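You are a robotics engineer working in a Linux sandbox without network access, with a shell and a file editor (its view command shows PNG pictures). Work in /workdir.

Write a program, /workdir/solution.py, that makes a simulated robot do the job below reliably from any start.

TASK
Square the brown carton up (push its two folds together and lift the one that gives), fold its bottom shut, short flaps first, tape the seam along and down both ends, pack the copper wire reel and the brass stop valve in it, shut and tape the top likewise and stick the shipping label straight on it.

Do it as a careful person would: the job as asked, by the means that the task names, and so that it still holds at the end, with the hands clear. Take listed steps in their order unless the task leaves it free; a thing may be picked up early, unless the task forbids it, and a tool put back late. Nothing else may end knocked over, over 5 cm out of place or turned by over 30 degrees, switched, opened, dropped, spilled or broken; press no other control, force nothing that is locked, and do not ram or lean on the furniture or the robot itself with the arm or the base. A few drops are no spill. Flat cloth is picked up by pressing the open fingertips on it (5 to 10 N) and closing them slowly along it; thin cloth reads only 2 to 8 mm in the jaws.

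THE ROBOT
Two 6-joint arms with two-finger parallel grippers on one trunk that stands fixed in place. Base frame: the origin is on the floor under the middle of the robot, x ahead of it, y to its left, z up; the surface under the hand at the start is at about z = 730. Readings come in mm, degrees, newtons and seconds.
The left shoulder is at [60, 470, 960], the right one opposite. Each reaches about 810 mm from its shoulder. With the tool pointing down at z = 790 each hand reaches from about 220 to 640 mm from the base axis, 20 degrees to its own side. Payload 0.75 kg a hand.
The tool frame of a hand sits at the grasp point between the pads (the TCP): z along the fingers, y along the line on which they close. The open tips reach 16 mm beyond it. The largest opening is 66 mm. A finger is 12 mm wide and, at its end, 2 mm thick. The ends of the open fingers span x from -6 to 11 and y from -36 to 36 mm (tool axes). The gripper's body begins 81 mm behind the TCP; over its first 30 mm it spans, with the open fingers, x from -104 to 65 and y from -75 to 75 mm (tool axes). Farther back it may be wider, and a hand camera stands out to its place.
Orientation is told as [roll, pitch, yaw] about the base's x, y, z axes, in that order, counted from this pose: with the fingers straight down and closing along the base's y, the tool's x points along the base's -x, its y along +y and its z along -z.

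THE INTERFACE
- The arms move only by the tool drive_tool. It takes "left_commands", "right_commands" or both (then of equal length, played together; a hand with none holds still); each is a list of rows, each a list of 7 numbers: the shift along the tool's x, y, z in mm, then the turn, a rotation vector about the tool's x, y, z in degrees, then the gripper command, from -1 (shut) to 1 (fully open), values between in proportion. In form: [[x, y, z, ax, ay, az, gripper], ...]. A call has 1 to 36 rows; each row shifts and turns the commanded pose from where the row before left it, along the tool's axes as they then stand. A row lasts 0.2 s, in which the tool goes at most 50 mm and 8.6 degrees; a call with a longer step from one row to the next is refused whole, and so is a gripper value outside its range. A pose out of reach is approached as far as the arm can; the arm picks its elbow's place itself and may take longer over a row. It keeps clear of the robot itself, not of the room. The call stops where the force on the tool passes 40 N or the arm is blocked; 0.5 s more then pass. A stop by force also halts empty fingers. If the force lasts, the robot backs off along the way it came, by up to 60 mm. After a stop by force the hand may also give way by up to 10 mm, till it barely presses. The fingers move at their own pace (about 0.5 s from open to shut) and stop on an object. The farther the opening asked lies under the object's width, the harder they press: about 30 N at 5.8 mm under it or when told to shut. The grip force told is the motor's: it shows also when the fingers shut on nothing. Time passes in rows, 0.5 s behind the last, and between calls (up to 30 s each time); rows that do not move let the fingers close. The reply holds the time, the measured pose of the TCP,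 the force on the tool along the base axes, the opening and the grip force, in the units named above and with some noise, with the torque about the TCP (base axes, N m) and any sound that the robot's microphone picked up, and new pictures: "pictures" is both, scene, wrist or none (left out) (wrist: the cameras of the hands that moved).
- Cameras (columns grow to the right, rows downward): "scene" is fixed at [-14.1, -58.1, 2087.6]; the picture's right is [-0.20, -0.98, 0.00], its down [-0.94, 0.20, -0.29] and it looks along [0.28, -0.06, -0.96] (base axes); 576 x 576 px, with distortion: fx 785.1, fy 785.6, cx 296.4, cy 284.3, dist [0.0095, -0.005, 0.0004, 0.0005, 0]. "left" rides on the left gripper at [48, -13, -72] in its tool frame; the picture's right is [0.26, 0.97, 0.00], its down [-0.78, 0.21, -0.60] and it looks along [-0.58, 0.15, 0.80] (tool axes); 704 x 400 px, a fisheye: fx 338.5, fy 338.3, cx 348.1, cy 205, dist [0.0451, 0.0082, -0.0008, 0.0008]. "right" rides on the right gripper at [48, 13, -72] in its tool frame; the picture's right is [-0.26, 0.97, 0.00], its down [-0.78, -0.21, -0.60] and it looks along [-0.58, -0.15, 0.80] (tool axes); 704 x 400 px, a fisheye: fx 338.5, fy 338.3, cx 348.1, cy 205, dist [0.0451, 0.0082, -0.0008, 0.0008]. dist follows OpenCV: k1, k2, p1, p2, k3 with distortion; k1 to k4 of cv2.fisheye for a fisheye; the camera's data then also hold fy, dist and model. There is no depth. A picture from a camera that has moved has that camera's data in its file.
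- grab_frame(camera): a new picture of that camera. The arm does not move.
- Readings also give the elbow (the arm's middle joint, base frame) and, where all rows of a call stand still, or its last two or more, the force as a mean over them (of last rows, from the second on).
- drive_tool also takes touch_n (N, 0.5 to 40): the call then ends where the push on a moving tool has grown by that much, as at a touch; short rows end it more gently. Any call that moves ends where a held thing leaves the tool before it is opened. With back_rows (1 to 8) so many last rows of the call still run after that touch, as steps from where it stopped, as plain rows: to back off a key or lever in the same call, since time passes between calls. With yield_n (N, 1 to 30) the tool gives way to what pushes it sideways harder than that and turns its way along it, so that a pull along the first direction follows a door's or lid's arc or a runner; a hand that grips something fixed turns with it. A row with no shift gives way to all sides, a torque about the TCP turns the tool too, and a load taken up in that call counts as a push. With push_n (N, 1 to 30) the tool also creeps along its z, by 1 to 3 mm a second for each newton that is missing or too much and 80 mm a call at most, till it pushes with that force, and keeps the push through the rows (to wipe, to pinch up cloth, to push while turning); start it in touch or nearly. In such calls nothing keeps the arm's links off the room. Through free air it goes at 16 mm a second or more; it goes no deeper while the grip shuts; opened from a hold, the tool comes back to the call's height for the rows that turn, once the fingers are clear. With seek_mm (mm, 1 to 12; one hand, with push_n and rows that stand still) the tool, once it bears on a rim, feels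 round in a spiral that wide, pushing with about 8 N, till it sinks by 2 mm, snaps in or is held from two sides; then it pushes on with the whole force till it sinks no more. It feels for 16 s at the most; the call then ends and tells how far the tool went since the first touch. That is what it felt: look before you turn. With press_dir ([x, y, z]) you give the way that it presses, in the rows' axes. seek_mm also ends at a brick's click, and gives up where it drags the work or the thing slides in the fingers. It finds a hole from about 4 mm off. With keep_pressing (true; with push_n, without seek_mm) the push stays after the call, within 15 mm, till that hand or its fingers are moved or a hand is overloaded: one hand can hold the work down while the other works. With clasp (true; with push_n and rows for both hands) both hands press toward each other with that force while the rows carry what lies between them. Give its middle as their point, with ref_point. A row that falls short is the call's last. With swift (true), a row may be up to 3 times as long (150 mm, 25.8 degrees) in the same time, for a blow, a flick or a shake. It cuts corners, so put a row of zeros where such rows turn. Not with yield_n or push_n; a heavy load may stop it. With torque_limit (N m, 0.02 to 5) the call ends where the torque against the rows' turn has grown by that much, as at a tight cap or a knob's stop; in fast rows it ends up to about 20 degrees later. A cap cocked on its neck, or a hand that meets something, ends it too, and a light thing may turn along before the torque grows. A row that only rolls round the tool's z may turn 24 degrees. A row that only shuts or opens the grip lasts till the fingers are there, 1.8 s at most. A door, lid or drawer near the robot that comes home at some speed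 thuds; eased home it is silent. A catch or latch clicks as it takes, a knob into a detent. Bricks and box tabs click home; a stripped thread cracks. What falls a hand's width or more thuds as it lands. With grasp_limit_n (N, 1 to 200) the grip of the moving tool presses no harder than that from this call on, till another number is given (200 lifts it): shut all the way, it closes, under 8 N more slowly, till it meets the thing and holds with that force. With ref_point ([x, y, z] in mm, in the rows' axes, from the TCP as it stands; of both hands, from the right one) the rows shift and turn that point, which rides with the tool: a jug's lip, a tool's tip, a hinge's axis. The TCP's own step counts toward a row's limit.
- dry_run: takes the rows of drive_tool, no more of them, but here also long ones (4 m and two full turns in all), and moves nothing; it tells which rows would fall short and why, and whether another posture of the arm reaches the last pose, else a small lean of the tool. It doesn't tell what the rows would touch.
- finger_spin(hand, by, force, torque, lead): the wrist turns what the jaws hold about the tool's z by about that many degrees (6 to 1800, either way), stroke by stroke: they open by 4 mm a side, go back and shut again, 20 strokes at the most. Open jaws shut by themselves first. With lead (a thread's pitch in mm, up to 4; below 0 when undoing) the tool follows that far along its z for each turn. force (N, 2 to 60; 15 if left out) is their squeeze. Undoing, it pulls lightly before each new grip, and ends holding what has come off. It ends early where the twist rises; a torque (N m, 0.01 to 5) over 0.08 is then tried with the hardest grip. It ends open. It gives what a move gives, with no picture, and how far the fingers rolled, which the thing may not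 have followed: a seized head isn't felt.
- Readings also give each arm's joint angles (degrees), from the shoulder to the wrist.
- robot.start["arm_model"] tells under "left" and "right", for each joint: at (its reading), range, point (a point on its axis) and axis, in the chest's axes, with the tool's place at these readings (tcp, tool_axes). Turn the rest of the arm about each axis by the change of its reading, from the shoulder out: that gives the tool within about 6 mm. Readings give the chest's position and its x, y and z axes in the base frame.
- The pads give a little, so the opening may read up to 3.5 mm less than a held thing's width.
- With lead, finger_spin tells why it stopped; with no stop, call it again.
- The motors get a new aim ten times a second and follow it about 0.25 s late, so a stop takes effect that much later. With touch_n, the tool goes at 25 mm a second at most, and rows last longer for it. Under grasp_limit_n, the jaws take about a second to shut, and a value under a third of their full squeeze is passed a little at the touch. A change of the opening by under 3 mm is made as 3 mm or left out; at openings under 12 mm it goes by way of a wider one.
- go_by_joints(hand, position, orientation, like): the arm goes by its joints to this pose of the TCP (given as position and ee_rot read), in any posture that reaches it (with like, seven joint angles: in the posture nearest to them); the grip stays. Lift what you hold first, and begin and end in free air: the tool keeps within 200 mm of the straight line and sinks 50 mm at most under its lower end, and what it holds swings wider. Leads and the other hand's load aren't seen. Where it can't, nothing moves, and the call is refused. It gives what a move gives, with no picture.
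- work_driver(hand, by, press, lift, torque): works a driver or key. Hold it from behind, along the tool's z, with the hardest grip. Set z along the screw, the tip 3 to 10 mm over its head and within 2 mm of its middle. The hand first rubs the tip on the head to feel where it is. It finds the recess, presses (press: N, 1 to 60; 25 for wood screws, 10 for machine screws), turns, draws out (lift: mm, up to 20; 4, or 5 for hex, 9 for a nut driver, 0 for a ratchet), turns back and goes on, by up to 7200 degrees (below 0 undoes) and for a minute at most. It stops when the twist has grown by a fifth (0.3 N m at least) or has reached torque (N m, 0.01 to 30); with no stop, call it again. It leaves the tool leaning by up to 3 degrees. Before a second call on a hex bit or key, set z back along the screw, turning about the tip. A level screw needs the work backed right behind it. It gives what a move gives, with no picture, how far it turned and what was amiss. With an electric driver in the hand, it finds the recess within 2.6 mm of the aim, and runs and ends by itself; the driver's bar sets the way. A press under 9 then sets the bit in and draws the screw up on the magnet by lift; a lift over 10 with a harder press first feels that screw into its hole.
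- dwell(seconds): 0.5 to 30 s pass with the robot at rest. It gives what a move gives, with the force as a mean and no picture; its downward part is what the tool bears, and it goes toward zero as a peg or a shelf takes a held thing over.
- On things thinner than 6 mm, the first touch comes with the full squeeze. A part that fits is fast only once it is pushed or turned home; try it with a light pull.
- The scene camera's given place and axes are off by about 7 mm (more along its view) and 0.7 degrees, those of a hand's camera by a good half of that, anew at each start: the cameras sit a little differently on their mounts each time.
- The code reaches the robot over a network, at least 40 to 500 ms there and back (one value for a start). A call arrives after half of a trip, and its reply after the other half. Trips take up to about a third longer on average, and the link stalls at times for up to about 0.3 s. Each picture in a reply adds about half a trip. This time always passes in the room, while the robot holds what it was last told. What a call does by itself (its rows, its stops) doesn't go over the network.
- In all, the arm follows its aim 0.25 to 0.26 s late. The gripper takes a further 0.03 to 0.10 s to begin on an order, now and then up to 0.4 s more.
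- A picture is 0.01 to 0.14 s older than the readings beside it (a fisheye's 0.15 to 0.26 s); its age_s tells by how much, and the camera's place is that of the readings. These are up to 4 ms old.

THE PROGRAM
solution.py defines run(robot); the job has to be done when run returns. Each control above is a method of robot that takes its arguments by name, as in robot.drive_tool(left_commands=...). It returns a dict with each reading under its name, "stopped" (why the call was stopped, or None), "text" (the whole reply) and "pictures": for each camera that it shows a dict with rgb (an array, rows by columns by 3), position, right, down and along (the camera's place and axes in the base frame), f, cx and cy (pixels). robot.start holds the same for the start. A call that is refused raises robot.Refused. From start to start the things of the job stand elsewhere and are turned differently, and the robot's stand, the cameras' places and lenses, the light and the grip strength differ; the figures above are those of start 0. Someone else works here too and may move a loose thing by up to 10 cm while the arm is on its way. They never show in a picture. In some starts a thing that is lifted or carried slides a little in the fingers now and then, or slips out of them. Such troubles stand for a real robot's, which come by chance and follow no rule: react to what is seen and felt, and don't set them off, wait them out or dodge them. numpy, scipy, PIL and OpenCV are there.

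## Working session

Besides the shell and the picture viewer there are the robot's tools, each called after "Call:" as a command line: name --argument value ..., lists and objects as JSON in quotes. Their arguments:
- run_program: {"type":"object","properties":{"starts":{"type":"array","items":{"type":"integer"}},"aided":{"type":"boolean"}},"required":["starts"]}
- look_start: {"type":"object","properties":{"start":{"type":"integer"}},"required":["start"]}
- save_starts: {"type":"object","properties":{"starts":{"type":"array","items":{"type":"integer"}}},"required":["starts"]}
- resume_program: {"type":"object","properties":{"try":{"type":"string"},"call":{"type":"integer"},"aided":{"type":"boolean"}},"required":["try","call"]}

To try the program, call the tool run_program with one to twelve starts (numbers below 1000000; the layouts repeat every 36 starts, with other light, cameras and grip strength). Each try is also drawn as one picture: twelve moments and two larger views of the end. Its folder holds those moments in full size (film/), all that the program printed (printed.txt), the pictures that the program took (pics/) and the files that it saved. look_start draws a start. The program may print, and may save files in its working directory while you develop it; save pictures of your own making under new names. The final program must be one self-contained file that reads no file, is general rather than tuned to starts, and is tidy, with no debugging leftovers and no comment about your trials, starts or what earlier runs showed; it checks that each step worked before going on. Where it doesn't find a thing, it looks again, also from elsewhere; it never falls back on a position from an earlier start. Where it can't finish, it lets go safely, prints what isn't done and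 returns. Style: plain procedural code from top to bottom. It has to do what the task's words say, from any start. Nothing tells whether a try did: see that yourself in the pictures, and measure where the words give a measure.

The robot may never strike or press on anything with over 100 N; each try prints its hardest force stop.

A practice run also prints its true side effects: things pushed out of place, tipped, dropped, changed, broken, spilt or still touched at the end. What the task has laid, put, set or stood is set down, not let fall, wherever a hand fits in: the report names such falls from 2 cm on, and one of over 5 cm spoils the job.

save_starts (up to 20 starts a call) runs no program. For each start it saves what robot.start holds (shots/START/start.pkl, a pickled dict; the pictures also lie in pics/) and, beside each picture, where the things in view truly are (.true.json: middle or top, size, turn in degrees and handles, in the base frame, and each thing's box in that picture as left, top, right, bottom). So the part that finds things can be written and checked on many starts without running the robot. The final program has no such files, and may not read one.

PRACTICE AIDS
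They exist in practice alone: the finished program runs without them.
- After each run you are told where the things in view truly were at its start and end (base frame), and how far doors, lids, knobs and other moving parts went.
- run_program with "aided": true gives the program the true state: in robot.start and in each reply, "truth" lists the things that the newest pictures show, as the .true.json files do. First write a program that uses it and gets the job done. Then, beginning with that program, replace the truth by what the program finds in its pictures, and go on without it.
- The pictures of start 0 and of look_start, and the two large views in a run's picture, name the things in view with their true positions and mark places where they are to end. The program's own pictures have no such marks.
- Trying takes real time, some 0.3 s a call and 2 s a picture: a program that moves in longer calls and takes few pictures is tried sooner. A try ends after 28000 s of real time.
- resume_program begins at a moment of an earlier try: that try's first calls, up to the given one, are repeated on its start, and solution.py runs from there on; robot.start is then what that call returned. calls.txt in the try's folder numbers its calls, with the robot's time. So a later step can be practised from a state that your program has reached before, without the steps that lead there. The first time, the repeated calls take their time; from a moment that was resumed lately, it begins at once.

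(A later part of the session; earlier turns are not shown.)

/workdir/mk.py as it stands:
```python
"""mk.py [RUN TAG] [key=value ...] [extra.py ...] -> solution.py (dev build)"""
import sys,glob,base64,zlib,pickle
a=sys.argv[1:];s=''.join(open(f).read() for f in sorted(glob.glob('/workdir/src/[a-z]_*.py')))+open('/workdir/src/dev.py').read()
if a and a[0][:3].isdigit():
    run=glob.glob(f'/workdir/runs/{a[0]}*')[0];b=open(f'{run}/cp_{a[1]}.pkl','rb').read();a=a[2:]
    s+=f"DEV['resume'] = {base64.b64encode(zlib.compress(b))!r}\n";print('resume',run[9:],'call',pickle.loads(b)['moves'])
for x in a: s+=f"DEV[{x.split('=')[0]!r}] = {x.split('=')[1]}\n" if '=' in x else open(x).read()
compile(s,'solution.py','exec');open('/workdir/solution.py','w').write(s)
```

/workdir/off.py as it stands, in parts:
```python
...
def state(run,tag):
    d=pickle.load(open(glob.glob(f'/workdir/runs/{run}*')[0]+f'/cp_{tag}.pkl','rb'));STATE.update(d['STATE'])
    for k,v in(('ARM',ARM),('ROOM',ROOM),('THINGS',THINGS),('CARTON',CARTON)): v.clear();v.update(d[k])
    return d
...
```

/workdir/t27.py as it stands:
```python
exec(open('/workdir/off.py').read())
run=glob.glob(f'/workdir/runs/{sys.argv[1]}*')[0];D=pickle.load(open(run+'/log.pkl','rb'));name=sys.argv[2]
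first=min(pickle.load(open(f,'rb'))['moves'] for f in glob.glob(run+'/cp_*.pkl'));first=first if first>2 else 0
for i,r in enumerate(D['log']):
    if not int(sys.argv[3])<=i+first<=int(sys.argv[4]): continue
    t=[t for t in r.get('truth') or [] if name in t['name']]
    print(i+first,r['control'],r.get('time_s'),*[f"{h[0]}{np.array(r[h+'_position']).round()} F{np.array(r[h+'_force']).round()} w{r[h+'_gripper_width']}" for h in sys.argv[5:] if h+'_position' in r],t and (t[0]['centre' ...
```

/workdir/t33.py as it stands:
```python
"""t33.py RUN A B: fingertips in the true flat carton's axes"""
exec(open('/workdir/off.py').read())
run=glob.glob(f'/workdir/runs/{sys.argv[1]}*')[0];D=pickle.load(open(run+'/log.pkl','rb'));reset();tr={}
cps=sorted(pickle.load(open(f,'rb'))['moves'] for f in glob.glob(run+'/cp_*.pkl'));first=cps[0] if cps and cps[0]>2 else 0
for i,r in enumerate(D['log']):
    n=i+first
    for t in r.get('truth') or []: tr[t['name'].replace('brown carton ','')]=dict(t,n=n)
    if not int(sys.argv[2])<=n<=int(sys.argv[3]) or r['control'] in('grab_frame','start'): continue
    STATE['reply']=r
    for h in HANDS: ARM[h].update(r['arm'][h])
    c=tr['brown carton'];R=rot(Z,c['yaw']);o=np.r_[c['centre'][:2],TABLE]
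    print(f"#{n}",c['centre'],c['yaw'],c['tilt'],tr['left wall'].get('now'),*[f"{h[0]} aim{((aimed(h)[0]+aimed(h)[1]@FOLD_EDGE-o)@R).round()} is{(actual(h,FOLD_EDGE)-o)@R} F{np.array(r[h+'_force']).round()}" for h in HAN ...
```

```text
truly, parts that move: brown carton left bottom flap turns from 90 (shut) to 0 (open) degrees: 0 at the start, 0 to 0.3 on the way, 0.1 at the end; brown carton front bottom flap turns from 90 (shut) to 0 (open) degrees: 0 at the start, 0 to 0.2 on the way, 0.2 at the end; brown carton left wall turns from 90 (shut) to 0 (open) degrees: 2 at the start, 2 to 135 on the way, 100.2 at the end; brown carton back bottom flap turns from 90 (shut) to 0 (open) degrees: 0 at the start, 0 to 0.4 on the way, 0.3 at the end; brown carton back wall turns from 90 (shut) to 0 (open) degrees: 178 at the start, 45 to 178 on the way, 79.8 at the end; brown carton back top flap turns from 90 (shut) to 0 (open) degrees: 0 at the start, 0 to 0.1 on the way, 0.1 at the end; brown carton front top flap turns from 90 (shut) to 0 (open) degrees: 0 at the start, 0 to 0.1 on the way, 0.1 at the end; brown carton left top flap turns from 90 (shut) to 0 (open) degrees: 0 at the start, 0 to 0 on the way, 0 at the end

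start 8: the program ran to its end; ended at 217 s after 72 calls; force stops 0; side effects: none; picture: runs/096_start8/film.png
truly, at the start (base frame, mm): brown carton middle [493.0, -123.0, 732.0], turned -104.0 degrees; copper wire reel middle [417.0, 96.0, 749.0], turned -7.0 degrees; brown carton inside top [450.0, -112.0, 808.0], turned -104.0 degrees; brass stop valve middle [327.0, 80.0, 750.0], turned -10.0 degrees; shipping label middle [544.0, 120.0, 805.0], turned -95.0 degrees; brown carton back bottom flap middle [370.0, -246.0, 741.0], turned to 0.0 degrees (shut 90.0, open 0.0); brown carton front bottom flap middle [407.0, -101.0, 732.0], turned to 0.0 degrees (shut 90.0, open 0.0); terminal block middle [407.0, 283.0, 748.0], turned -90.0 degrees; brown carton left bottom flap middle [419.0, -68.0, 738.0], turned to 0.0 degrees (shut 90.0, open 0.0); brown carton back wall middle [456.0, -268.0, 741.0], turned to 178.0 degrees (shut 90.0, open 0.0); brown carton left wall middle [501.0, -89.0, 738.0], turned to 2.0 degrees (shut 90.0, open 0.0); label feeder middle [570.0, 118.0, 767.0], turned -95.0 degrees; shaft cap middle [469.0, 325.0, 746.0], turned -90.0 degrees; terminal cover middle [531.0, 286.0, 751.0], turned -90.0 degrees; thumb nut middle [407.0, 380.0, 747.0], turned 90.0 degrees; thumb nut middle [469.0, 380.0, 747.0], turned 90.0 degrees
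truly, at the end (base frame, mm): brown carton middle [335.0, -109.0, 856.0], turned -153.0 degrees; copper wire reel middle [417.0, 96.0, 749.0], turned -7.0 degrees; brown carton inside top [370.0, -178.0, 901.0], turned -153.0 degrees; brass stop valve middle [327.0, 80.0, 750.0], turned -10.0 degrees; shipping label middle [544.0, 120.0, 805.0], turned -95.0 degrees; brown carton front bottom flap middle [335.0, -110.0, 945.0], turned to 0.2 degrees (shut 90.0, open 0.0); brown carton right bottom flap middle [282.0, -222.0, 941.0], turned to -0.1 degrees (shut 90.0, open 0.0); brown carton back bottom flap middle [427.0, -232.0, 945.0], turned to 0.5 degrees (shut 90.0, open 0.0); brown carton left bottom flap middle [480.0, -120.0, 941.0], turned to 0.4 degrees (shut 90.0, open 0.0); brown carton right wall middle [282.0, -222.0, 856.0], turned to 99.7 degrees (shut 90.0, open 0.0); brown carton back wall middle [427.0, -233.0, 856.0], turned to 80.3 degrees (shut 90.0, open 0.0); brown carton left wall middle [481.0, -120.0, 856.0], turned to 99.7 degrees (shut 90.0, open 0.0); brown carton front top flap middle [335.0, -110.0, 768.0], turned to 0.1 degrees (shut 90.0, open 0.0); brown carton right top flap middle [282.0, -222.0, 772.0], turned to -0.0 degrees (shut 90.0, open 0.0); brown carton back top flap middle [427.0, -233.0, 768.0], turned to 0.1 degrees (shut 90.0, open 0.0); brown carton left top flap middle [481.0, -120.0, 772.0], turned to 0.0 degrees (shut 90.0, open 0.0)
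truly, parts that move: brown carton back bottom flap turns from 90 (shut) to 0 (open) degrees: 0 at the start, 0 to 0.6 on the way, 0.5 at the end; brown carton front bottom flap turns from 90 (shut) to 0 (open) degrees: 0 at the start, 0 to 0.2 on the way, 0.2 at the end; brown carton left bottom flap turns from 90 (shut) to 0 (open) degrees: 0 at the start, 0 to 0.4 on the way, 0.4 at the end; brown carton back wall turns from 90 (shut) to 0 (open) degrees: 178 at the start, 45 to 178 on the way, 80.3 at the end; brown carton left wall turns from 90 (shut) to 0 (open) degrees: 2 at the start, 2 to 135 on the way, 99.7 at the end; brown carton back top flap turns from 90 (shut) to 0 (open) degrees: 0 at the start, 0 to 0.1 on the way, 0.1 at the end; brown carton front top flap turns from 90 (shut) to 0 (open) degrees: 0 at the start, 0 to 0.1 on the way, 0.1 at the end; brown carton left top flap turns from 90 (shut) to 0 (open) degrees: 0 at the start, 0 to 0 on the way, 0 at the end

start 9: the program ran to its end; ended at 201 s after 79 calls; force stops 0; side effects: none; picture: runs/096_start9/film.png
truly, at the start (base frame, mm): copper wire reel middle [426.0, 228.0, 749.0], turned 5.0 degrees; brown carton inside top [391.0, -46.0, 808.0], turned -102.0 degrees; brass stop valve middle [396.0, 148.0, 750.0], turned -146.0 degrees; shipping label middle [581.0, 180.0, 805.0], turned -71.0 degrees; brown carton front bottom flap middle [347.0, -36.0, 732.0], turned to 0.0 degrees (shut 90.0, open 0.0); brown carton left bottom flap middle [359.0, -3.0, 738.0], turned to 0.0 degrees (shut 90.0, open 0.0); brown carton back bottom flap middle [315.0, -182.0, 741.0], turned to 0.0 degrees (shut 90.0, open 0.0); brown carton left wall middle [442.0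, -21.0, 738.0], turned to 2.0 degrees (shut 90.0, open 0.0); brown carton back wall middle [402.0, -202.0, 741.0], turned to 178.0 degrees (shut 90.0, open 0.0); brown carton left top flap middle [525.0, -39.0, 738.0], turned to 0.0 degrees (shut 90.0, open 0.0); brown carton front top flap middle [521.0, -74.0, 732.0], turned to 0.0 degrees (shut 90.0, open 0.0); brown carton back top flap middle [489.0, -221.0, 741.0], turned to 0.0 degrees (shut 90.0, open 0.0); terminal block middle [407.0, 383.0, 748.0], turned -90.0 degrees; label feeder middle [605.0, 189.0, 767.0], turned -71.0 degrees; terminal cover middle [531.0, 386.0, 751.0], turned -90.0 degrees; shaft cap middle [469.0, 425.0, 746.0], turned -90.0 degrees
truly, at the end (base frame, mm): brown carton middle [350.0, -64.0, 856.0], turned -155.0 degrees; copper wire reel middle [426.0, 228.0, 749.0], turned 5.0 degrees; brown carton inside top [383.0, -133.0, 901.0], turned -155.0 degrees; brass stop valve middle [396.0, 148.0, 750.0], turned -146.0 degrees; shipping label middle [581.0, 180.0, 805.0], turned -71.0 degrees; brown carton front bottom flap middle [350.0, -64.0, 945.0], turned to 0.2 degrees (shut 90.0, open 0.0); brown carton right bottom flap middle [293.0, -174.0, 941.0], turned to -0.0 degrees (shut 90.0, open 0.0); brown carton back bottom flap middle [438.0, -190.0, 945.0], turned to 0.0 degrees (shut 90.0, open 0.0); brown carton left bottom flap middle [495.0, -79.0, 941.0], turned to 0.0 degrees (shut 90.0, open 0.0); brown carton right wall middle [293.0, -175.0, 856.0], turned to 99.7 degrees (shut 90.0, open 0.0); brown carton back wall middle [438.0, -190.0, 856.0], turned to 80.3 degrees (shut 90.0, open 0.0); brown carton left wall middle [495.0, -79.0, 856.0], turned to 99.7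 degrees (shut 90.0, open 0.0); brown carton right top flap middle [293.0, -174.0, 772.0], turned to 0.0 degrees (shut 90.0, open 0.0); brown carton front top flap middle [350.0, -64.0, 768.0], turned to 0.3 degrees (shut 90.0, open 0.0); brown carton back top flap middle [438.0, -190.0, 768.0], turned to 0.1 degrees (shut 90.0, open 0.0); brown carton left top flap middle [495.0, -79.0, 772.0], turned to 0.0 degrees (shut 90.0, open 0.0)
truly, parts that move: brown carton front bottom flap turns from 90 (shut) to 0 (open) degrees: 0 at the start, 0 to 0.2 on the way, 0.2 at the end; brown carton left bottom flap turns from 90 (shut) to 0 (open) degrees: 0 at the start, 0 to 0 on the way, 0 at the end; brown carton back bottom flap turns from 90 (shut) to 0 (open) degrees: 0 at the start, 0 to 0 on the way, 0 at the end; brown carton left wall turns from 90 (shut) to 0 (open) degrees: 2 at the start, 2 to 135 on the way, 99.7 at the end; brown carton back wall turns from 90 (shut) to 0 (open) degrees: 178 at the start, 45 to 178 on the way, 80.3 at the end; brown carton left top flap turns from 90 (shut) to 0 (open) degrees: 0 at the start, 0 to 0 on the way, 0 at the end; brown carton front top flap turns from 90 (shut) to 0 (open) degrees: 0 at the start, 0 to 0.3 on the way, 0.3 at the end; brown carton back top flap turns from 90 (shut) to 0 (open) degrees: 0 at the start, 0 to 0.1 on the way, 0.1 at the end

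start 10: the program ran to its end; ended at 203 s after 69 calls; force stops 0; side effects: none; picture: runs/096_start10/film.png
truly, at the start (base frame, mm): brown carton middle [357.0, -122.0, 732.0], turned -93.0 degrees; copper wire reel middle [317.0, 79.0, 749.0], turned -108.0 degrees; brown carton inside top [312.0, -119.0, 808.0], turned -93.0 degrees; brass stop valve middle [340.0, 173.0, 750.0], turned 158.0 degrees; shipping label middle [506.0, 201.0, 805.0], turned -108.0 degrees; brown carton left wall middle [359.0, -87.0, 738.0], turned to 2.0 degrees (shut 90.0, open 0.0); brown carton left bottom flap middle [274.0, -82.0, 738.0], turned to 0.0 degrees (shut 90.0, open 0.0); brown carton front bottom flap middle [268.0, -117.0, 732.0], turned to 0.0 degrees (shut 90.0, open 0.0); brown carton left top flap middle [444.0, -91.0, 738.0], turned to 0.0 degrees (shut 90.0, open 0.0); brown carton front top flap middle [446.0, -127.0, 732.0], turned to 0.0 degrees (shut 90.0, open 0.0); brown carton back wall middle [349.0, -272.0, 741.0], turned to 178.0 degrees (shut 90.0, open 0.0); brown carton back bottom flap middle [260.0, -267.0, 741.0], turned to 0.0 degrees (shut 90.0, open 0.0); brown carton back top flap middle [438.0, -276.0, 741.0], turned to 0.0 degrees (shut 90.0, open 0.0); label feeder middle [531.0, 193.0, 767.0], turned -108.0 degrees; terminal block middle [357.0, 333.0, 748.0], turned -90.0 degrees; terminal cover middle [481.0, 336.0, 751.0], turned -90.0 degrees
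truly, at the end (base frame, mm): brown carton middle [347.0, -56.0, 856.0], turned -154.0 degrees; copper wire reel middle [317.0, 79.0, 749.0], turned -108.0 degrees; brown carton inside top [381.0, -125.0, 901.0], turned -154.0 degrees; brass stop valve middle [340.0, 173.0, 750.0], turned 158.0 degrees; shipping label middle [506.0, 201.0, 805.0], turned -108.0 degrees; brown carton front bottom flap middle [347.0, -56.0, 945.0], turned to 0.2 degrees (shut 90.0, open 0.0); brown carton right bottom flap middle [292.0, -168.0, 941.0], turned to 0.2 degrees (shut 90.0, open 0.0); brown carton back bottom flap middle [436.0, -181.0, 945.0], turned to 0.0 degrees (shut 90.0, open 0.0); brown carton left bottom flap middle [492.0, -70.0, 941.0], turned to -0.0 degrees (shut 90.0, open 0.0); brown carton right wall middle [292.0, -168.0, 856.0], turned to 99.6 degrees (shut 90.0, open 0.0); brown carton back wall middle [436.0, -181.0, 856.0], turned to 80.4 degrees (shut 90.0, open 0.0); brown carton left wall middle [492.0, -70.0, 856.0], turned to 99.6 degrees (shut 90.0, open 0.0); brown carton right top flap middle [292.0, -168.0, 772.0], turned to 0.0 degrees (shut 90.0, open 0.0); brown carton front top flap middle [347.0, -56.0, 768.0], turned to 0.1 degrees (shut 90.0, open 0.0); brown carton back top flap middle [436.0, -181.0, 768.0], turned to 0.1 degrees (shut 90.0, open 0.0); brown carton left top flap middle [492.0, -70.0, 772.0], turned to 0.0 degrees (shut 90.0, open 0.0)
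truly, parts that move: brown carton left wall turns from 90 (shut) to 0 (open) degrees: 2 at the start, 2 to 135 on the way, 99.6 at the end; brown carton left bottom flap turns from 90 (shut) to 0 (open) degrees: 0 at the start, 0 to 0 on the way, -0 at the end; brown carton front bottom flap turns from 90 (shut) to 0 (open) degrees: 0 at the start, 0 to 0.2 on the way, 0.2 at the end; brown carton left top flap turns from 90 (shut) to 0 (open) degrees: 0 at the start, 0 to 0 on the way, 0 at the end; brown carton front top flap turns from 90 (shut) to 0 (open) degrees: 0 at the start, 0 to 0.1 on the way, 0.1 at the end; brown carton back wall turns from 90 (shut) to 0 (open) degrees: 178 at the start, 45 to 178 on the way, 80.4 at the end; brown carton back bottom flap turns from 90 (shut) to 0 (open) degrees: 0 at the start, 0 to 0 on the way, 0 at the end; brown carton back top flap turns from 90 (shut) to 0 (open) degrees: 0 at the start, 0 to 0.1 on the way, 0.1 at the end

start 11: the program ran to its end; ended at 190 s after 69 calls; force stops 0; side effects: none; picture: runs/096_start11/film.png
truly, at the start (base frame, mm): brown carton middle [420.0, -80.0, 732.0], turned -90.0 degrees; copper wire reel middle [292.0, 78.0, 749.0], turned 86.0 degrees; brown carton inside top [375.0, -80.0, 808.0], turned -90.0 degrees; brass stop valve middle [477.0, 59.0, 750.0], turned -177.0 degrees; shipping label middle [515.0, 155.0, 805.0], turned -90.0 degrees; label feeder middle [541.0, 155.0, 767.0], turned -90.0 degrees; terminal block middle [357.0, 333.0, 748.0], turned -90.0 degrees; terminal cover middle [481.0, 336.0, 751.0], turned -90.0 degrees; brown carton left wall middle [420.0, -45.0, 738.0], turned to 2.0 degrees (shut 90.0, open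 0.0); brown carton left bottom flap middle [335.0, -45.0, 738.0], turned to 0.0 degrees (shut 90.0, open 0.0); shaft cap middle [419.0, 375.0, 746.0], turned -90.0 degrees; speed knob middle [543.0, 320.0, 748.0], turned -90.0 degrees; brown carton back bottom flap middle [331.0, -230.0, 741.0], turned to 0.0 degrees (shut 90.0, open 0.0); brown carton front bottom flap middle [331.0, -80.0, 732.0], turned to 0.0 degrees (shut 90.0, open 0.0); brown carton left top flap middle [505.0, -45.0, 738.0], turned to 0.0 degrees (shut 90.0, open 0.0); capacitor middle [543.0, 375.0, 766.0], turned -90.0 degrees
truly, at the end (base frame, mm): brown carton middle [329.0, -83.0, 856.0], turned -155.0 degrees; copper wire reel middle [292.0, 78.0, 749.0], turned 86.0 degrees; brown carton inside top [362.0, -153.0, 901.0], turned -155.0 degrees; brass stop valve middle [477.0, 59.0, 750.0], turned -177.0 degrees; shipping label middle [515.0, 155.0, 805.0], turned -90.0 degrees; brown carton front bottom flap middle [329.0, -83.0, 945.0], turned to 0.1 degrees (shut 90.0, open 0.0); brown carton right bottom flap middle [271.0, -193.0, 941.0], turned to 0.0 degrees (shut 90.0, open 0.0); brown carton back bottom flap middle [416.0, -210.0, 945.0], turned to 0.0 degrees (shut 90.0, open 0.0); brown carton left bottom flap middle [474.0, -99.0, 941.0], turned to 0.0 degrees (shut 90.0, open 0.0); brown carton right wall middle [271.0, -194.0, 856.0], turned to 99.7 degrees (shut 90.0, open 0.0); brown carton back wall middle [416.0, -210.0, 856.0], turned to 80.3 degrees (shut 90.0, open 0.0); brown carton left wall middle [474.0, -99.0, 856.0], turned to 99.7 degrees (shut 90.0, open 0.0); brown carton right top flap middle [271.0, -193.0, 772.0], turned to 0.2 degrees (shut 90.0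, open 0.0); brown carton front top flap middle [329.0, -83.0, 768.0], turned to 0.3 degrees (shut 90.0, open 0.0); brown carton back top flap middle [416.0, -210.0, 768.0], turned to 0.1 degrees (shut 90.0, open 0.0); brown carton left top flap middle [474.0, -99.0, 772.0], turned to 0.0 degrees (shut 90.0, open 0.0)
truly, parts that move: brown carton left wall turns from 90 (shut) to 0 (open) degrees: 2 at the start, 2 to 135 on the way, 99.7 at the end; brown carton left bottom flap turns from 90 (shut) to 0 (open) degrees: 0 at the start, 0 to 0 on the way, 0 at the end; brown carton back bottom flap turns from 90 (shut) to 0 (open) degrees: 0 at the start, 0 to 0 on the way, 0 at the end; brown carton front bottom flap turns from 90 (shut) to 0 (open) degrees: 0 at the start, 0 to 0.1 on the way, 0.1 at the end; brown carton left top flap turns from 90 (shut) to 0 (open) degrees: 0 at the start, 0 to 0 on the way, 0 at the end; brown carton back wall turns from 90 (shut) to 0 (open) degrees: 178 at the start, 45 to 178 on the way, 80.3 at the end; brown carton back top flap turns from 90 (shut) to 0 (open) degrees: 0 at the start, 0 to 0.1 on the way, 0.1 at the end; brown carton front top flap turns from 90 (shut) to 0 (open) degrees: 0 at the start, 0 to 0.3 on the way, 0.3 at the end

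start 12: the program ran to its end; ended at 202 s after 68 calls; force stops 0; side effects: none; picture: runs/096_start12/film.png
truly, at the start (base frame, mm): brown carton middle [352.0, -12.0, 732.0], turned -73.0 degrees; copper wire reel middle [316.0, 343.0, 749.0], turned -80.0 degrees; brown carton inside top [310.0, -25.0, 808.0], turned -73.0 degrees; brass stop valve middle [311.0, 241.0, 750.0], turned -148.0 degrees; shipping label middle [479.0, 286.0, 805.0], turned -121.0 degrees; brown carton front bottom flap middle [267.0, -38.0, 732.0], turned to 0.0 degrees (shut 90.0, open 0.0); brown carton left bottom flap middle [261.0, -3.0, 738.0], turned to 0.0 degrees (shut 90.0, open 0.0); brown carton left wall middle [342.0, 22.0, 738.0], turned to 2.0 degrees (shut 90.0, open 0.0); brown carton back bottom flap middle [310.0, -181.0, 741.0], turned to 0.0 degrees (shut 90.0, open 0.0); brown carton back wall middle [396.0, -156.0, 741.0], turned to 178.0 degrees (shut 90.0, open 0.0); brown carton left top flap middle [424.0, 46.0, 738.0], turned to 0.0 degrees (shut 90.0, open 0.0); brown carton front top flap middle [437.0, 13.0, 732.0], turned to 0.0 degrees (shut 90.0, open 0.0); brown carton back top flap middle [481.0, -130.0, 741.0], turned to 0.0 degrees (shut 90.0, open 0.0); label feeder middle [501.0, 272.0, 767.0], turned -121.0 degrees; terminal block middle [357.0, 433.0, 748.0], turned -90.0 degrees; red tape gun middle [437.0, -321.0, 759.0], turned -3.0 degrees
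truly, at the end (base frame, mm): brown carton middle [354.0, -60.0, 856.0], turned -154.0 degrees; copper wire reel middle [316.0, 343.0, 749.0], turned -80.0 degrees; brown carton inside top [388.0, -128.0, 901.0], turned -154.0 degrees; brass stop valve middle [311.0, 241.0, 750.0], turned -148.0 degrees; shipping label middle [479.0, 286.0, 805.0], turned -121.0 degrees; brown carton front bottom flap middle [354.0, -60.0, 945.0], turned to 0.2 degrees (shut 90.0, open 0.0); brown carton right bottom flap middle [298.0, -172.0, 941.0], turned to 0.1 degrees (shut 90.0, open 0.0); brown carton back bottom flap middle [443.0, -185.0, 945.0], turned to 0.0 degrees (shut 90.0, open 0.0); brown carton left bottom flap middle [499.0, -73.0, 941.0], turned to 0.0 degrees (shut 90.0, open 0.0); brown carton right wall middle [299.0, -172.0, 856.0], turned to 99.5 degrees (shut 90.0, open 0.0); brown carton back wall middle [443.0, -185.0, 856.0], turned to 80.5 degrees (shut 90.0, open 0.0); brown carton left wall middle [499.0, -73.0, 856.0], turned to 99.5 degrees (shut 90.0, open 0.0); brown carton right top flap middle [299.0, -172.0, 772.0], turned to 0.1 degrees (shut 90.0, open 0.0); brown carton front top flap middle [354.0, -60.0, 768.0], turned to 0.2 degrees (shut 90.0, open 0.0); brown carton back top flap middle [443.0, -185.0, 768.0], turned to 0.0 degrees (shut 90.0, open 0.0); brown carton left top flap middle [499.0, -73.0, 772.0], turned to 0.0 degrees (shut 90.0, open 0.0)
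truly, parts that move: brown carton front bottom flap turns from 90 (shut) to 0 (open) degrees: 0 at the start, 0 to 0.2 on the way, 0.2 at the end; brown carton left bottom flap turns from 90 (shut) to 0 (open) degrees: 0 at the start, 0 to 0 on the way, 0 at the end; brown carton left wall turns from 90 (shut) to 0 (open) degrees: 2 at the start, 2 to 135 on the way, 99.5 at the end; brown carton back bottom flap turns from 90 (shut) to 0 (open) degrees: 0 at the start, 0 to 0 on the way, 0 at the end; brown carton back wall turns from 90 (shut) to 0 (open) degrees: 178 at the start, 45 to 178 on the way, 80.5 at the end; brown carton left top flap turns from 90 (shut) to 0 (open) degrees: 0 at the start, 0 to 0 on the way, 0 at the end; brown carton front top flap turns from 90 (shut) to 0 (open) degrees: 0 at the start, 0 to 0.2 on the way, 0.2 at the end; brown carton back top flap turns from 90 (shut) to 0 (open) degrees: 0 at the start, 0 to 0 on the way, 0 at the end

start 13: the program ran to its end; ended at 322 s after 145 calls; force stops 1, the hardest at 40 N; side effects: none; picture: runs/096_start13/film.png
truly, at the start (base frame, mm): brown carton middle [408.0, -43.0, 732.0], turned -94.0 degrees; copper wire reel middle [331.0, 189.0, 749.0], turned -27.0 degrees; brown carton inside top [363.0, -40.0, 808.0], turned -94.0 degrees; brass stop valve middle [443.0, 182.0, 750.0], turned -67.0 degrees; shipping label middle [548.0, 258.0, 805.0], turned -122.0 degrees; brown carton front bottom flap middle [319.0, -37.0, 732.0], turned to 0.0 degrees (shut 90.0, open 0.0); brown carton left bottom flap middle [326.0, -2.0, 738.0], turned to 0.0 degrees (shut 90.0, open 0.0); terminal block middle [407.0, 383.0, 748.0], turned -90.0 degrees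; brown carton back bottom flap middle [308.0, -186.0, 741.0], turned to 0.0 degrees (shut 90.0, open 0.0); label feeder middle [570.0, 245.0, 767.0], turned -122.0 degrees; brown carton left wall middle [410.0, -8.0, 738.0], turned to 2.0 degrees (shut 90.0, open 0.0); brown carton back wall middle [396.0, -193.0, 741.0], turned to 178.0 degrees (shut 90.0, open 0.0); shaft cap middle [469.0, 425.0, 746.0], turned -90.0 degrees; terminal cover middle [531.0, 386.0, 751.0], turned -90.0 degrees; thumb nut middle [407.0, 480.0, 747.0], turned 90.0 degrees; brown carton left top flap middle [495.0, -15.0, 738.0], turned to 0.0 degrees (shut 90.0, open 0.0)
truly, at the end (base frame, mm): brown carton middle [593.0, -220.0, 840.0], turned -177.0 degrees; copper wire reel middle [331.0, 189.0, 749.0], turned -27.0 degrees; brass stop valve middle [443.0, 182.0, 750.0], turned -67.0 degrees; shipping label middle [548.0, 258.0, 805.0], turned -122.0 degrees; brown carton right top flap middle [424.0, -144.0, 787.0], turned to 0.3 degrees (shut 90.0, open 0.0); brown carton front top flap middle [588.0, -131.0, 839.0], turned to 1.0 degrees (shut 90.0, open 0.0); brown carton right wall middle [428.0, -228.0, 787.0], turned to 44.1 degrees (shut 90.0, open 0.0); brown carton back top flap middle [481.0, -137.0, 732.0], turned to 1.1 degrees (shut 90.0, open 0.0); brown carton back wall middle [485.0, -226.0, 732.0], turned to 135.9 degrees (shut 90.0, open 0.0); brown carton left top flap middle [646.0, -132.0, 784.0], turned to -0.0 degrees (shut 90.0, open 0.0); brown carton right bottom flap middle [432.0, -313.0, 787.0], turned to 0.2 degrees (shut 90.0, open 0.0); label feeder middle [570.0, 245.0, 767.0], turned -122.0 degrees; brown carton front bottom flap middle [597.0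, -309.0, 841.0], turned to -0.8 degrees (shut 90.0, open 0.0); brown carton left wall middle [650.0, -217.0, 784.0], turned to 44.1 degrees (shut 90.0, open 0.0); brown carton back bottom flap middle [490.0, -314.0, 733.0], turned to 1.2 degrees (shut 90.0, open 0.0); carton leaflet middle [759.0, -106.0, 863.0], turned -93.0 degrees
truly, parts that move: brown carton front bottom flap turns from 90 (shut) to 0 (open) degrees: 0 at the start, -0.8 to 0 on the way, -0.8 at the end; brown carton left bottom flap turns from 90 (shut) to 0 (open) degrees: 0 at the start, 0 to 0.9 on the way, 0.9 at the end; brown carton back bottom flap turns from 90 (shut) to 0 (open) degrees: 0 at the start, 0 to 1.2 on the way, 1.2 at the end; brown carton left wall turns from 90 (shut) to 0 (open) degrees: 2 at the start, 2 to 55.9 on the way, 44.1 at the end; brown carton back wall turns from 90 (shut) to 0 (open) degrees: 178 at the start, 124.1 to 178 on the way, 135.9 at the end; brown carton left top flap turns from 90 (shut) to 0 (open) degrees: 0 at the start, 0 to 0 on the way, -0 at the end; brown carton back top flap turns from 90 (shut) to 0 (open) degrees: 0 at the start, 0 to 1.1 on the way, 1.1 at the end; brown carton front top flap turns from 90 (shut) to 0 (open) degrees: 0 at the start, 0 to 1 on the way, 1 at the end

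start 15: the program ran to its end; ended at 407 s after 158 calls; force stops 0; side effects: none; picture: runs/096_start15/film.png
truly, at the start (base frame, mm): copper wire reel middle [297.0, 229.0, 749.0], turned 164.0 degrees; brown carton inside top [451.0, -60.0, 808.0], turned -90.0 degrees; brass stop valve middle [330.0, 86.0, 750.0], turned -7.0 degrees; shipping label middle [555.0, 148.0, 805.0], turned -78.0 degrees; brown carton back bottom flap middle [407.0, -210.0, 741.0], turned to 0.0 degrees (shut 90.0, open 0.0); brown carton front bottom flap middle [407.0, -60.0, 732.0], turned to 0.0 degrees (shut 90.0, open 0.0); brown carton left bottom flap middle [411.0, -25.0, 738.0], turned to 0.0 degrees (shut 90.0, open 0.0); brown carton back wall middle [495.0, -210.0, 741.0], turned to 178.0 degrees (shut 90.0, open 0.0); brown carton left wall middle [496.0, -25.0, 738.0], turned to 2.0 degrees (shut 90.0, open 0.0); terminal block middle [357.0, 333.0, 748.0], turned -90.0 degrees; brown carton back top flap middle [584.0, -210.0, 741.0], turned to 0.0 degrees (shut 90.0, open 0.0); brown carton front top flap middle [585.0, -60.0, 732.0], turned to 0.0 degrees (shut 90.0, open 0.0); brown carton left top flap middle [581.0, -25.0, 738.0], turned to 0.0 degrees (shut 90.0, open 0.0); terminal cover middle [481.0, 336.0, 751.0], turned -90.0 degrees; shaft cap middle [419.0, 375.0, 746.0], turned -90.0 degrees; label feeder middle [580.0, 154.0, 767.0], turned -78.0 degrees
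truly, at the end (base frame, mm): brown carton middle [428.0, -17.0, 791.0], turned -118.0 degrees; copper wire reel middle [297.0, 229.0, 749.0], turned 164.0 degrees; brass stop valve middle [330.0, 86.0, 750.0], turned -7.0 degrees; shipping label middle [555.0, 148.0, 805.0], turned -78.0 degrees; brown carton front top flap middle [350.0, 26.0, 791.0], turned to 0.9 degrees (shut 90.0, open 0.0); brown carton front bottom flap middle [506.0, -59.0, 791.0], turned to 0.5 degrees (shut 90.0, open 0.0); brown carton left top flap middle [373.0, 60.0, 760.0], turned to -0.1 degrees (shut 90.0, open 0.0); brown carton right wall middle [342.0, -175.0, 763.0], turned to 21.7 degrees (shut 90.0, open 0.0); brown carton right top flap middle [268.0, -135.0, 764.0], turned to -0.5 degrees (shut 90.0, open 0.0); brown carton back wall middle [362.0, -139.0, 732.0], turned to 158.3 degrees (shut 90.0, open 0.0); brown carton right bottom flap middle [416.0, -217.0, 769.0], turned to -9.6 degrees (shut 90.0, open 0.0); brown carton back top flap middle [284.0, -97.0, 733.0], turned to 1.2 degrees (shut 90.0, open 0.0); brown carton back bottom flap middle [440.0, -181.0, 732.0], turned to 0.2 degrees (shut 90.0, open 0.0); label feeder middle [580.0, 154.0, 767.0], turned -78.0 degrees; terminal block middle [357.0, 333.0, 748.0], turned -90.0 degrees; terminal cover middle [481.0, 336.0, 751.0], turned -90.0 degrees
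truly, parts that move: brown carton back bottom flap turns from 90 (shut) to 0 (open) degrees: 0 at the start, 0 to 0.5 on the way, 0.2 at the end; brown carton front bottom flap turns from 90 (shut) to 0 (open) degrees: 0 at the start, 0 to 0.5 on the way, 0.5 at the end; brown carton left bottom flap turns from 90 (shut) to 0 (open) degrees: 0 at the start, -0.4 to 0.2 on the way, 0.2 at the end; brown carton back wall turns from 90 (shut) to 0 (open) degrees: 178 at the start, 120.2 to 178 on the way, 158.3 at the end; brown carton left wall turns from 90 (shut) to 0 (open) degrees: 2 at the start, 2 to 59.8 on the way, 21.7 at the end; brown carton back top flap turns from 90 (shut) to 0 (open) degrees: 0 at the start, 0 to 3.7 on the way, 1.2 at the end; brown carton front top flap turns from 90 (shut) to 0 (open) degrees: 0 at the start, 0 to 3.7 on the way, 0.9 at the end; brown carton left top flap turns from 90 (shut) to 0 (open) degrees: 0 at the start, -0.1 to 0.6 on the way, -0.1 at the end

start 16: the program ran to its end; ended at 269 s after 96 calls; force stops 0; side effects: none; picture: runs/096_start16/film.png
truly, at the start (base frame, mm): brown carton middle [456.0, -146.0, 732.0], turned -78.0 degrees; copper wire reel middle [377.0, 70.0, 749.0], turned 142.0 degrees; brown carton inside top [412.0, -155.0, 808.0], turned -78.0 degrees; brass stop valve middle [282.0, 25.0, 750.0], turned 178.0 degrees; shipping label middle [510.0, 87.0, 805.0], turned -62.0 degrees; brown carton back bottom flap middle [400.0, -311.0, 741.0], turned to 0.0 degrees (shut 90.0, open 0.0); brown carton back wall middle [487.0, -293.0, 741.0], turned to 178.0 degrees (shut 90.0, open 0.0); brown carton back top flap middle [573.0, -275.0, 741.0], turned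 to 0.0 degrees (shut 90.0, open 0.0); label feeder middle [533.0, 99.0, 767.0], turned -62.0 degrees; red tape gun middle [448.0, -501.0, 759.0], turned 12.0 degrees; brown carton front bottom flap middle [369.0, -165.0, 732.0], turned to 0.0 degrees (shut 90.0, open 0.0); brown carton left bottom flap middle [365.0, -129.0, 738.0], turned to 0.0 degrees (shut 90.0, open 0.0); terminal block middle [357.0, 283.0, 748.0], turned -90.0 degrees; brown carton left wall middle [449.0, -112.0, 738.0], turned to 2.0 degrees (shut 90.0, open 0.0); brown carton front top flap middle [543.0, -128.0, 732.0], turned to 0.0 degrees (shut 90.0, open 0.0); brown carton left top flap middle [532.0, -94.0, 738.0], turned to 0.0 degrees (shut 90.0, open 0.0)
truly, at the end (base frame, mm): brown carton middle [328.0, -168.0, 856.0], turned -149.0 degrees; copper wire reel middle [377.0, 70.0, 749.0], turned 142.0 degrees; brown carton inside top [367.0, -234.0, 901.0], turned -149.0 degrees; brass stop valve middle [314.0, 118.0, 750.0], turned -173.0 degrees; shipping label middle [510.0, 87.0, 805.0], turned -62.0 degrees; brown carton front bottom flap middle [328.0, -168.0, 945.0], turned to 0.1 degrees (shut 90.0, open 0.0); brown carton right bottom flap middle [282.0, -284.0, 941.0], turned to 0.0 degrees (shut 90.0, open 0.0); brown carton back bottom flap middle [428.0, -285.0, 945.0], turned to 0.0 degrees (shut 90.0, open 0.0); brown carton left bottom flap middle [473.0, -169.0, 941.0], turned to 0.0 degrees (shut 90.0, open 0.0); brown carton right wall middle [282.0, -285.0, 856.0], turned to 99.8 degrees (shut 90.0, open 0.0); brown carton back wall middle [428.0, -285.0, 856.0], turned to 80.2 degrees (shut 90.0, open 0.0); brown carton left wall middle [473.0, -169.0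, 856.0], turned to 99.8 degrees (shut 90.0, open 0.0); brown carton front top flap middle [328.0, -168.0, 768.0], turned to 0.2 degrees (shut 90.0, open 0.0); brown carton right top flap middle [282.0, -284.0, 772.0], turned to 0.1 degrees (shut 90.0, open 0.0); brown carton left top flap middle [473.0, -169.0, 772.0], turned to 0.0 degrees (shut 90.0, open 0.0); brown carton back top flap middle [428.0, -285.0, 768.0], turned to 0.1 degrees (shut 90.0, open 0.0)
truly, parts that move: brown carton back bottom flap turns from 90 (shut) to 0 (open) degrees: 0 at the start, 0 to 0 on the way, 0 at the end; brown carton back wall turns from 90 (shut) to 0 (open) degrees: 178 at the start, 45 to 178 on the way, 80.2 at the end; brown carton back top flap turns from 90 (shut) to 0 (open) degrees: 0 at the start, 0 to 0.1 on the way, 0.1 at the end; brown carton front bottom flap turns from 90 (shut) to 0 (open) degrees: 0 at the start, 0 to 0.1 on the way, 0.1 at the end; brown carton left bottom flap turns from 90 (shut) to 0 (open) degrees: 0 at the start, 0 to 0 on the way, 0 at the end; brown carton left wall turns from 90 (shut) to 0 (open) degrees: 2 at the start, 2 to 135 on the way, 99.8 at the end; brown carton front top flap turns from 90 (shut) to 0 (open) degrees: 0 at the start, 0 to 0.2 on the way, 0.2 at the end; brown carton left top flap turns from 90 (shut) to 0 (open) degrees: 0 at the start, 0 to 0 on the way, 0 at the end

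start 17: the program ran to its end; ended at 341 s after 158 calls; force stops 0; side effects: none; picture: runs/096_start17/film.png
truly, at the start (base frame, mm): brown carton middle [470.0, -80.0, 732.0], turned -90.0 degrees; copper wire reel middle [327.0, 241.0, 749.0], turned -43.0 degrees; brown carton inside top [425.0, -80.0, 808.0], turned -90.0 degrees; brass stop valve middle [321.0, 79.0, 750.0], turned 32.0 degrees; shipping label middle [565.0, 155.0, 805.0], turned -90.0 degrees; brown carton front bottom flap middle [381.0, -80.0, 732.0], turned to 0.0 degrees (shut 90.0, open 0.0); brown carton left bottom flap middle [385.0, -45.0, 738.0], turned to 0.0 degrees (shut 90.0, open 0.0); brown carton back bottom flap middle [381.0, -230.0, 741.0], turned to 0.0 degrees (shut 90.0, open 0.0); brown carton left wall middle [470.0, -45.0, 738.0], turned to 2.0 degrees (shut 90.0, open 0.0); brown carton back wall middle [470.0, -230.0, 741.0], turned to 178.0 degrees (shut 90.0, open 0.0); terminal block middle [407.0, 333.0, 748.0], turned -90.0 degrees; brown carton left top flap middle [555.0, -45.0, 738.0], turned to 0.0 degrees (shut 90.0, open 0.0); brown carton front top flap middle [559.0, -80.0, 732.0], turned to 0.0 degrees (shut 90.0, open 0.0); shaft cap middle [469.0, 375.0, 746.0], turned -90.0 degrees; terminal cover middle [531.0, 336.0, 751.0], turned -90.0 degrees; label feeder middle [591.0, 155.0, 767.0], turned -90.0 degrees
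truly, at the end (base frame, mm): brown carton middle [490.0, -68.0, 824.0], turned -94.0 degrees; copper wire reel middle [327.0, 241.0, 749.0], turned -43.0 degrees; brass stop valve middle [304.0, 107.0, 746.0], turned 31.0 degrees; shipping label middle [565.0, 155.0, 805.0], turned -90.0 degrees; brown carton front top flap middle [402.0, -62.0, 823.0], turned to 1.4 degrees (shut 90.0, open 0.0); brown carton left top flap middle [409.0, -11.0, 776.0], turned to -0.8 degrees (shut 90.0, open 0.0); brown carton left wall middle [494.0, -18.0, 776.0], turned to 36.1 degrees (shut 90.0, open 0.0); brown carton front bottom flap middle [579.0, -75.0, 823.0], turned to 1.4 degrees (shut 90.0, open 0.0); brown carton left bottom flap middle [579.0, -24.0, 776.0], turned to 0.1 degrees (shut 90.0, open 0.0); brown carton right top flap middle [393.0, -233.0, 780.0], turned to -1.1 degrees (shut 90.0, open 0.0); brown carton back top flap middle [393.0, -182.0, 732.0], turned to 1.1 degrees (shut 90.0, open 0.0); brown carton right wall middle [478.0, -239.0, 779.0], turned to 36.1 degrees (shut 90.0, open 0.0); brown carton back wall middle [481.0, -189.0, 732.0], turned to 143.9 degrees (shut 90.0, open 0.0); label feeder middle [591.0, 155.0, 767.0], turned -90.0 degrees; brown carton right bottom flap middle [561.0, -250.0, 786.0], turned to -12.0 degrees (shut 90.0, open 0.0); terminal block middle [407.0, 333.0, 748.0], turned -90.0 degrees
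truly, parts that move: brown carton front bottom flap turns from 90 (shut) to 0 (open) degrees: 0 at the start, 0 to 1.5 on the way, 1.4 at the end; brown carton left bottom flap turns from 90 (shut) to 0 (open) degrees: 0 at the start, -0.4 to 0.1 on the way, 0.1 at the end; brown carton back bottom flap turns from 90 (shut) to 0 (open) degrees: 0 at the start, -4 to 1.2 on the way, 1.2 at the end; brown carton left wall turns from 90 (shut) to 0 (open) degrees: 2 at the start, 2 to 60.1 on the way, 36.1 at the end; brown carton back wall turns from 90 (shut) to 0 (open) degrees: 178 at the start, 119.9 to 178 on the way, 143.9 at the end; brown carton left top flap turns from 90 (shut) to 0 (open) degrees: 0 at the start, -0.8 to 0.2 on the way, -0.8 at the end; brown carton front top flap turns from 90 (shut) to 0 (open) degrees: 0 at the start, -0.5 to 4.7 on the way, 1.4 at the end; brown carton back top flap turns from 90 (shut) to 0 (open) degrees: 0 at the start, 0 to 8.9 on the way, 1.1 at the end
```

```bash
cd /workdir; sed -i "s|run=glob.glob(f'/workdir/runs/{sys.argv\[1\]}\*')\[0\]|run=sorted(glob.glob(f'/workdir/runs/{sys.argv[1]}*'))[0]|" t33.py t27.py t17.py; sed -i "s|glob.glob(f'/workdir/runs/{run}\*')\[0\]|sorted(glob.glob(f'/workdir/runs/{run}*'))[0]|" off.py; sed -i "s|glob.glob(f'/workdir/runs/{a\[0\]}\*')\[0\]|sorted(glob.glob(f'/workdir/runs/{a[0]}*'))[0]|" mk.py; python3 t42.py 096
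```

```text
#### 096_start0 ['[-2.8, -0.6]'] ['367.6', '339.6', '162.1'] []
    #70 2.0 l is[-121 -11.4 7.5] F[-11 16 19] r is[269.7 -12.5 6.2] F[-9 -2 21] 
    #71 2.0 l is[-121.3 -12.3 5.1] F[-0 -0 3] r is[270.5 -13.4 8.6] F[ 1 0 -5] 
    #72 2.0 l is[-109.2 -14.8 4.9] F[ 1 -2 -1] r is[259.2 -9.2 7.9] F[ 4 -3 -3] 
    #73 2.3 l is[-109 -13.8 5.1] F[-1 19 -0] r is[258.5 -17.2 8.4] F[ -3 -16 1] 
    #74 46.7 l is[-108.2 -15.5 23.1] F[ 1 13 2] r is[221.9 -13.4 102.7] F[ -2 -12 4]
#### 096_start10 ['[-2.9, -2.3]'] ['370.1', '342.1', '163.1'] []
    #55 2.0 l is[-116.9 -11.1 8.8] F[-10 12 16] r is[273.6 -6.7 6.8] F[-8 -5 24] 
    #56 2.0 l is[-117.6 -11.7 4.6] F[-3 4 -1] r is[273.4 -7.8 8.3] F[ 1 -1 -5] 
    #57 2.0 l is[-108.5 -12.7 5 ] F[-2 4 1] r is[261.9 -4.7 7.3] F[-5 -4 4] 
    #58 2.0 l is[-108 -12.3 6.2] F[-1 19 2] r is[262 -5.6 6.6] F[ -7 -15 5] 
    #59 47.2 l is[-108 -11.8 29.7] F[ 3 14 3] r is[226.7 -13.7 100.4] F[ -3 -12 4]
#### 096_start11 ['[-2.1, -2.4]'] ['369.0', '338.2', '162.9'] []
    #55 2.0 l is[-127.3 -11.2 6.8] F[-13 16 18] r is[265 -11.5 5.8] F[-12 -3 20] 
    #56 2.0 l is[-128.1 -12.6 4.8] F[ 4 -7 -1] r is[265.5 -9.4 10 ] F[ 3 0 -5] 
    #57 2.0 l is[-114.2 -14.3 4.6] F[ 4 -3 -1] r is[255.6 -3.7 9.8] F[-2 -2 2] 
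    #58 2.6 l is[-114.2 -14 5.2] F[ 1 16 -1] r is[254.7 -4.6 9.3] F[ -2 -17 2] 
    #59 48.9 l is[-114.6 -12.3 28.4] F[ 1 11 2] r is[215.1 -7.5 103.9] F[ 1 -12 4]
#### 096_start12 ['[-0.5, -0.3]'] ['369.0', '345.3', '161.7'] []
    #54 2.0 l is[-122.6 -19.3 4.3] F[-11 13 22] r is[271.3 -19.5 5.1] F[-13 -11 26] 
    #55 2.0 l is[-122.5 -20.4 5 ] F[-1 2 9] r is[271.1 -18.7 7.3] F[ 0 0 -5] 
    #56 2.0 l is[-109.5 -17.7 5 ] F[1 1 1] r is[260.6 -17.9 6.6] F[-4 -5 2] 
    #57 2.0 l is[-108.7 -15.8 5.3] F[ 1 17 1] r is[260.3 -15 7 ] F[ -3 -17 3] 
    #58 42.3 l is[-108.6 -18 15.4] F[ 1 14 3] r is[226.6 -13.6 98 ] F[ -1 -13 3]
#### 096_start13 ['[-4.5, -1.4]'] ['370.1', '343.1', '123.9'] ["!! the carton has slipped from between the hands [('erect', 1894), ('square_up', 1581)]", '!! a move was cut short (stopped in row 7 (right hand): the force on the tool passed its l', "ERR KeyboardInterrupt() [('accomplish', 1947), ('print', 2064)]"]
    #43 2.0 l is[-120.8 -12.3 9.8] F[-15 15 25] r is[271.7 -16.6 6.4] F[-15 -7 27] 
    #44 2.0 l is[-121.3 -12.8 5.2] F[ 6 -3 -3] r is[272.4 -16.6 8.3] F[ 2 -0 -4] 
    #45 2.0 l is[-110.6 -13 5 ] F[ 5 -1 -2] r is[261.4 -8.3 5.9] F[-5 -3 4] 
    #46 2.5 l is[-108.6 -10 4.9] F[ 6 14 -2] r is[261.5 -12.6 5.8] F[ -4 -17 6] 
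    #47 46.5 l is[-107.7 -9.5 24.7] F[ 2 13 3] r is[227.3 -8.3 99.1] F[ -1 -11 3]
#### 096_start15 ['[0.2, 0.3]'] ['369.6', '342.2', '127.5'] ["!! the carton has slipped from between the hands [('erect', 1894), ('square_up', 1581)]", '!! moved #70 brown carton [540.0, 32.0, 856.0] -155.0 -> [573.0, -6.0, 878.0] -147.0 tilt ', '!! moved #73 brown carton [573.0, -6.0, 878.0] -147.0 -> [428.0, -17.0, 791.0] -118.0 tilt', "!! the flat carton is nowhere to be seen [('erect', 1893), ('make_room', 1545), ('find', 1", "ERR KeyboardInterrupt() [('accomplish', 1947), ('print', 2064)]"]
    #55 2.0 l is[-125.8 -13.9 4 ] F[-8 9 8] r is[267.5 -13 3.5] F[-8 -3 14] 
    #56 2.0 l is[-125.8 -13.8 4.8] F[ 6 -5 4] r is[265.8 -11.7 8.7] F[ 3 0 -6] 
    #57 2.0 l is[-113.3 -11.2 4.8] F[ 8 -4 2] r is[257.2 -12.9 6.7] F[-3 -3 4] 
    #58 2.0 l is[-112.6 -10.5 5.2] F[8 9 3] r is[257 -10.3 4.9] F[ -6 -16 4] 
    #59 45.1 l is[-111.2 -10.9 18.1] F[-5 17 3] r is[221.3 -12.3 98.9] F[ -2 -10 1]
#### 096_start16 ['[-2.6, -0.6]'] ['367.0', '339.0', '162.3'] []
    #81 2.0 l is[-120.5 -14.4 7.4] F[-6 12 18] r is[271.9 -11.6 5.2] F[-10 -5 22] 
    #82 2.0 l is[-122.1 -16.6 4.9] F[ 4 -7 -3] r is[272.7 -12.1 8.2] F[ 0 1 -6] 
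    #83 2.0 l is[-106.9 -15.7 4.6] F[ 4 -5 -4] r is[261.4 -11.6 7.1] F[ 3 -1 -2] 
    #84 2.1 l is[-106.4 -16 5.7] F[-1 15 -2] r is[260.6 -15.2 8.3] F[ -0 -13 -1] 
    #85 47.4 l is[-106.8 -15.9 27.7] F[ 1 12 3] r is[223.9 -11.8 102.1] F[ -2 -12 3]
#### 096_start17 ['[-2.0, -0.6]'] ['367.9', '339.6', '124.6'] ["!! the carton has slipped from between the hands [('erect', 1894), ('square_up', 1581)]", '!! moved #70 brown carton [553.0, 27.0, 856.0] -156.0 -> [555.0, 5.0, 875.0] -141.0 tilt 1', '!! moved #73 brown carton [555.0, 5.0, 875.0] -141.0 -> [283.0, -94.0, 888.0] -93.0 tilt 1', '!! moved #73 brass stop valve [321.0, 79.0, 750.0] 32.0 -> [304.0, 107.0, 746.0] 31.0 tilt', '!! moved #76 brown carton [282.0, -94.0, 887.0] -93.0 -> [490.0, -68.0, 824.0] -94.0 tilt ', "!! the flat carton is nowhere to be seen [('erect', 1893), ('make_room', 1545), ('find', 1", "ERR KeyboardInterrupt() [('accomplish', 1947), ('print', 2064)]"]
    #55 2.0 l is[-120.3 -15.8 6.3] F[-11 12 13] r is[272 -16.5 5.8] F[-12 -6 25] 
    #56 2.0 l is[-120.6 -16.7 5.1] F[ 4 -4 5] r is[271.6 -15 8 ] F[ 3 0 -7] 
    #57 2.0 l is[-107.8 -13.6 5.2] F[ 5 -4 1] r is[261.9 -16.9 6.1] F[-3 -3 3] 
    #58 2.6 l is[-106.7 -13.5 5.1] F[ 3 13 -0] r is[261.2 -15.1 5.1] F[ -6 -15 2] 
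    #59 47.6 l is[-105.7 -14.8 26.1] F[ 3 12 2] r is[225.6 -12.1 100.2] F[ -4 -11 3]
#### 096_start2 ['[-2.9, -2.1]'] ['369.0', '341.2', '161.4'] []
    #66 2.0 l is[-121.2 -13.6 8.2] F[-12 12 16] r is[270.6 -18.9 7.2] F[-19 -8 33] 
    #67 2.0 l is[-121.4 -15.8 5 ] F[ 8 -9 -0] r is[269.8 -18.6 10.1] F[ 3 -1 -4] 
    #68 2.0 l is[-109.5 -16.1 5.2] F[ 3 -2 0] r is[260.3 -18.7 6.5] F[-4 -4 3] 
    #69 2.0 l is[-109.9 -15 5.4] F[ 3 13 1] r is[259.1 -17.7 5.8] F[ -6 -14 5] 
    #70 46.1 l is[-108.6 -16.4 26.9] F[ 0 14 2] r is[224.7 -18.4 100 ] F[ -2 -11 2]
#### 096_start4 ['[0.8, 0.7]'] ['368.6', '341.0', '162.2'] []
    #79 2.0 l is[-127.1 -14.9 3.1] F[-8 11 10] r is[265.9 -9.8 3.4] F[-3 -1 6] 
    #80 2.0 l is[-127.2 -14.9 4.6] F[ 0 -2 4] r is[266 -7.3 9.7] F[ 3 -0 -4] 
    #81 2.0 l is[-111.2 -11.2 4.6] F[ 5 -5 2] r is[258.1 -8.6 8.3] F[-4 -2 3] 
    #82 2.0 l is[-110.2 -10.7 5.2] F[ 6 11 4] r is[258.3 -8.8 7.1] F[ -1 -14 3] 
    #83 46.3 l is[-111.7 -8.8 22.7] F[ 2 12 2] r is[220 -7.9 101.9] F[ -2 -12 3]
#### 096_start8 ['[-0.4, 1.3]'] ['367.6', '341.2', '161.9'] []
    #57 2.0 l is[-121.6 -20.5 4.1] F[-11 14 10] r is[270.8 -17.9 4.2] F[-6 -0 10] 
    #58 2.0 l is[-121.6 -20.4 4.7] F[ 1 -2 4] r is[270.6 -19.3 8.2] F[ 1 -0 -5] 
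    #59 2.0 l is[-108.7 -19.1 4.6] F[ 3 -3 0] r is[260 -17.2 6.8] F[-4 -2 4] 
    #60 2.0 l is[-107.7 -18.8 5.1] F[ 2 13 2] r is[259.9 -19.7 5 ] F[ -6 -13 4] 
    #61 45.0 l is[-107.7 -18.5 21.3] F[ 5 10 1] r is[224.3 -18.8 99.9] F[ -3 -10 2]
#### 096_start9 ['[-0.6, 0.9]'] ['368.6', '342.4', '162.5'] []
    #65 2.0 l is[-124.6 -19.6 4.1] F[-10 14 18] r is[268.4 -14.6 4.4] F[-3 -1 6] 
    #66 2.0 l is[-124.8 -19.8 4.7] F[ 3 -3 3] r is[269 -13.7 10.2] F[ 2 0 -5] 
    #67 2.0 l is[-111.2 -21.7 4.7] F[ 2 -2 2] r is[258.5 -10.1 7.1] F[-3 -6 3] 
    #68 2.0 l is[-110.2 -19.6 5.2] F[ 1 18 2] r is[258.3 -15.9 6.9] F[ -3 -17 7] 
    #69 45.1 l is[-111.5 -21.2 19.5] F[ 1 13 2] r is[221 -15.3 100.9] F[ -0 -11 4]
```

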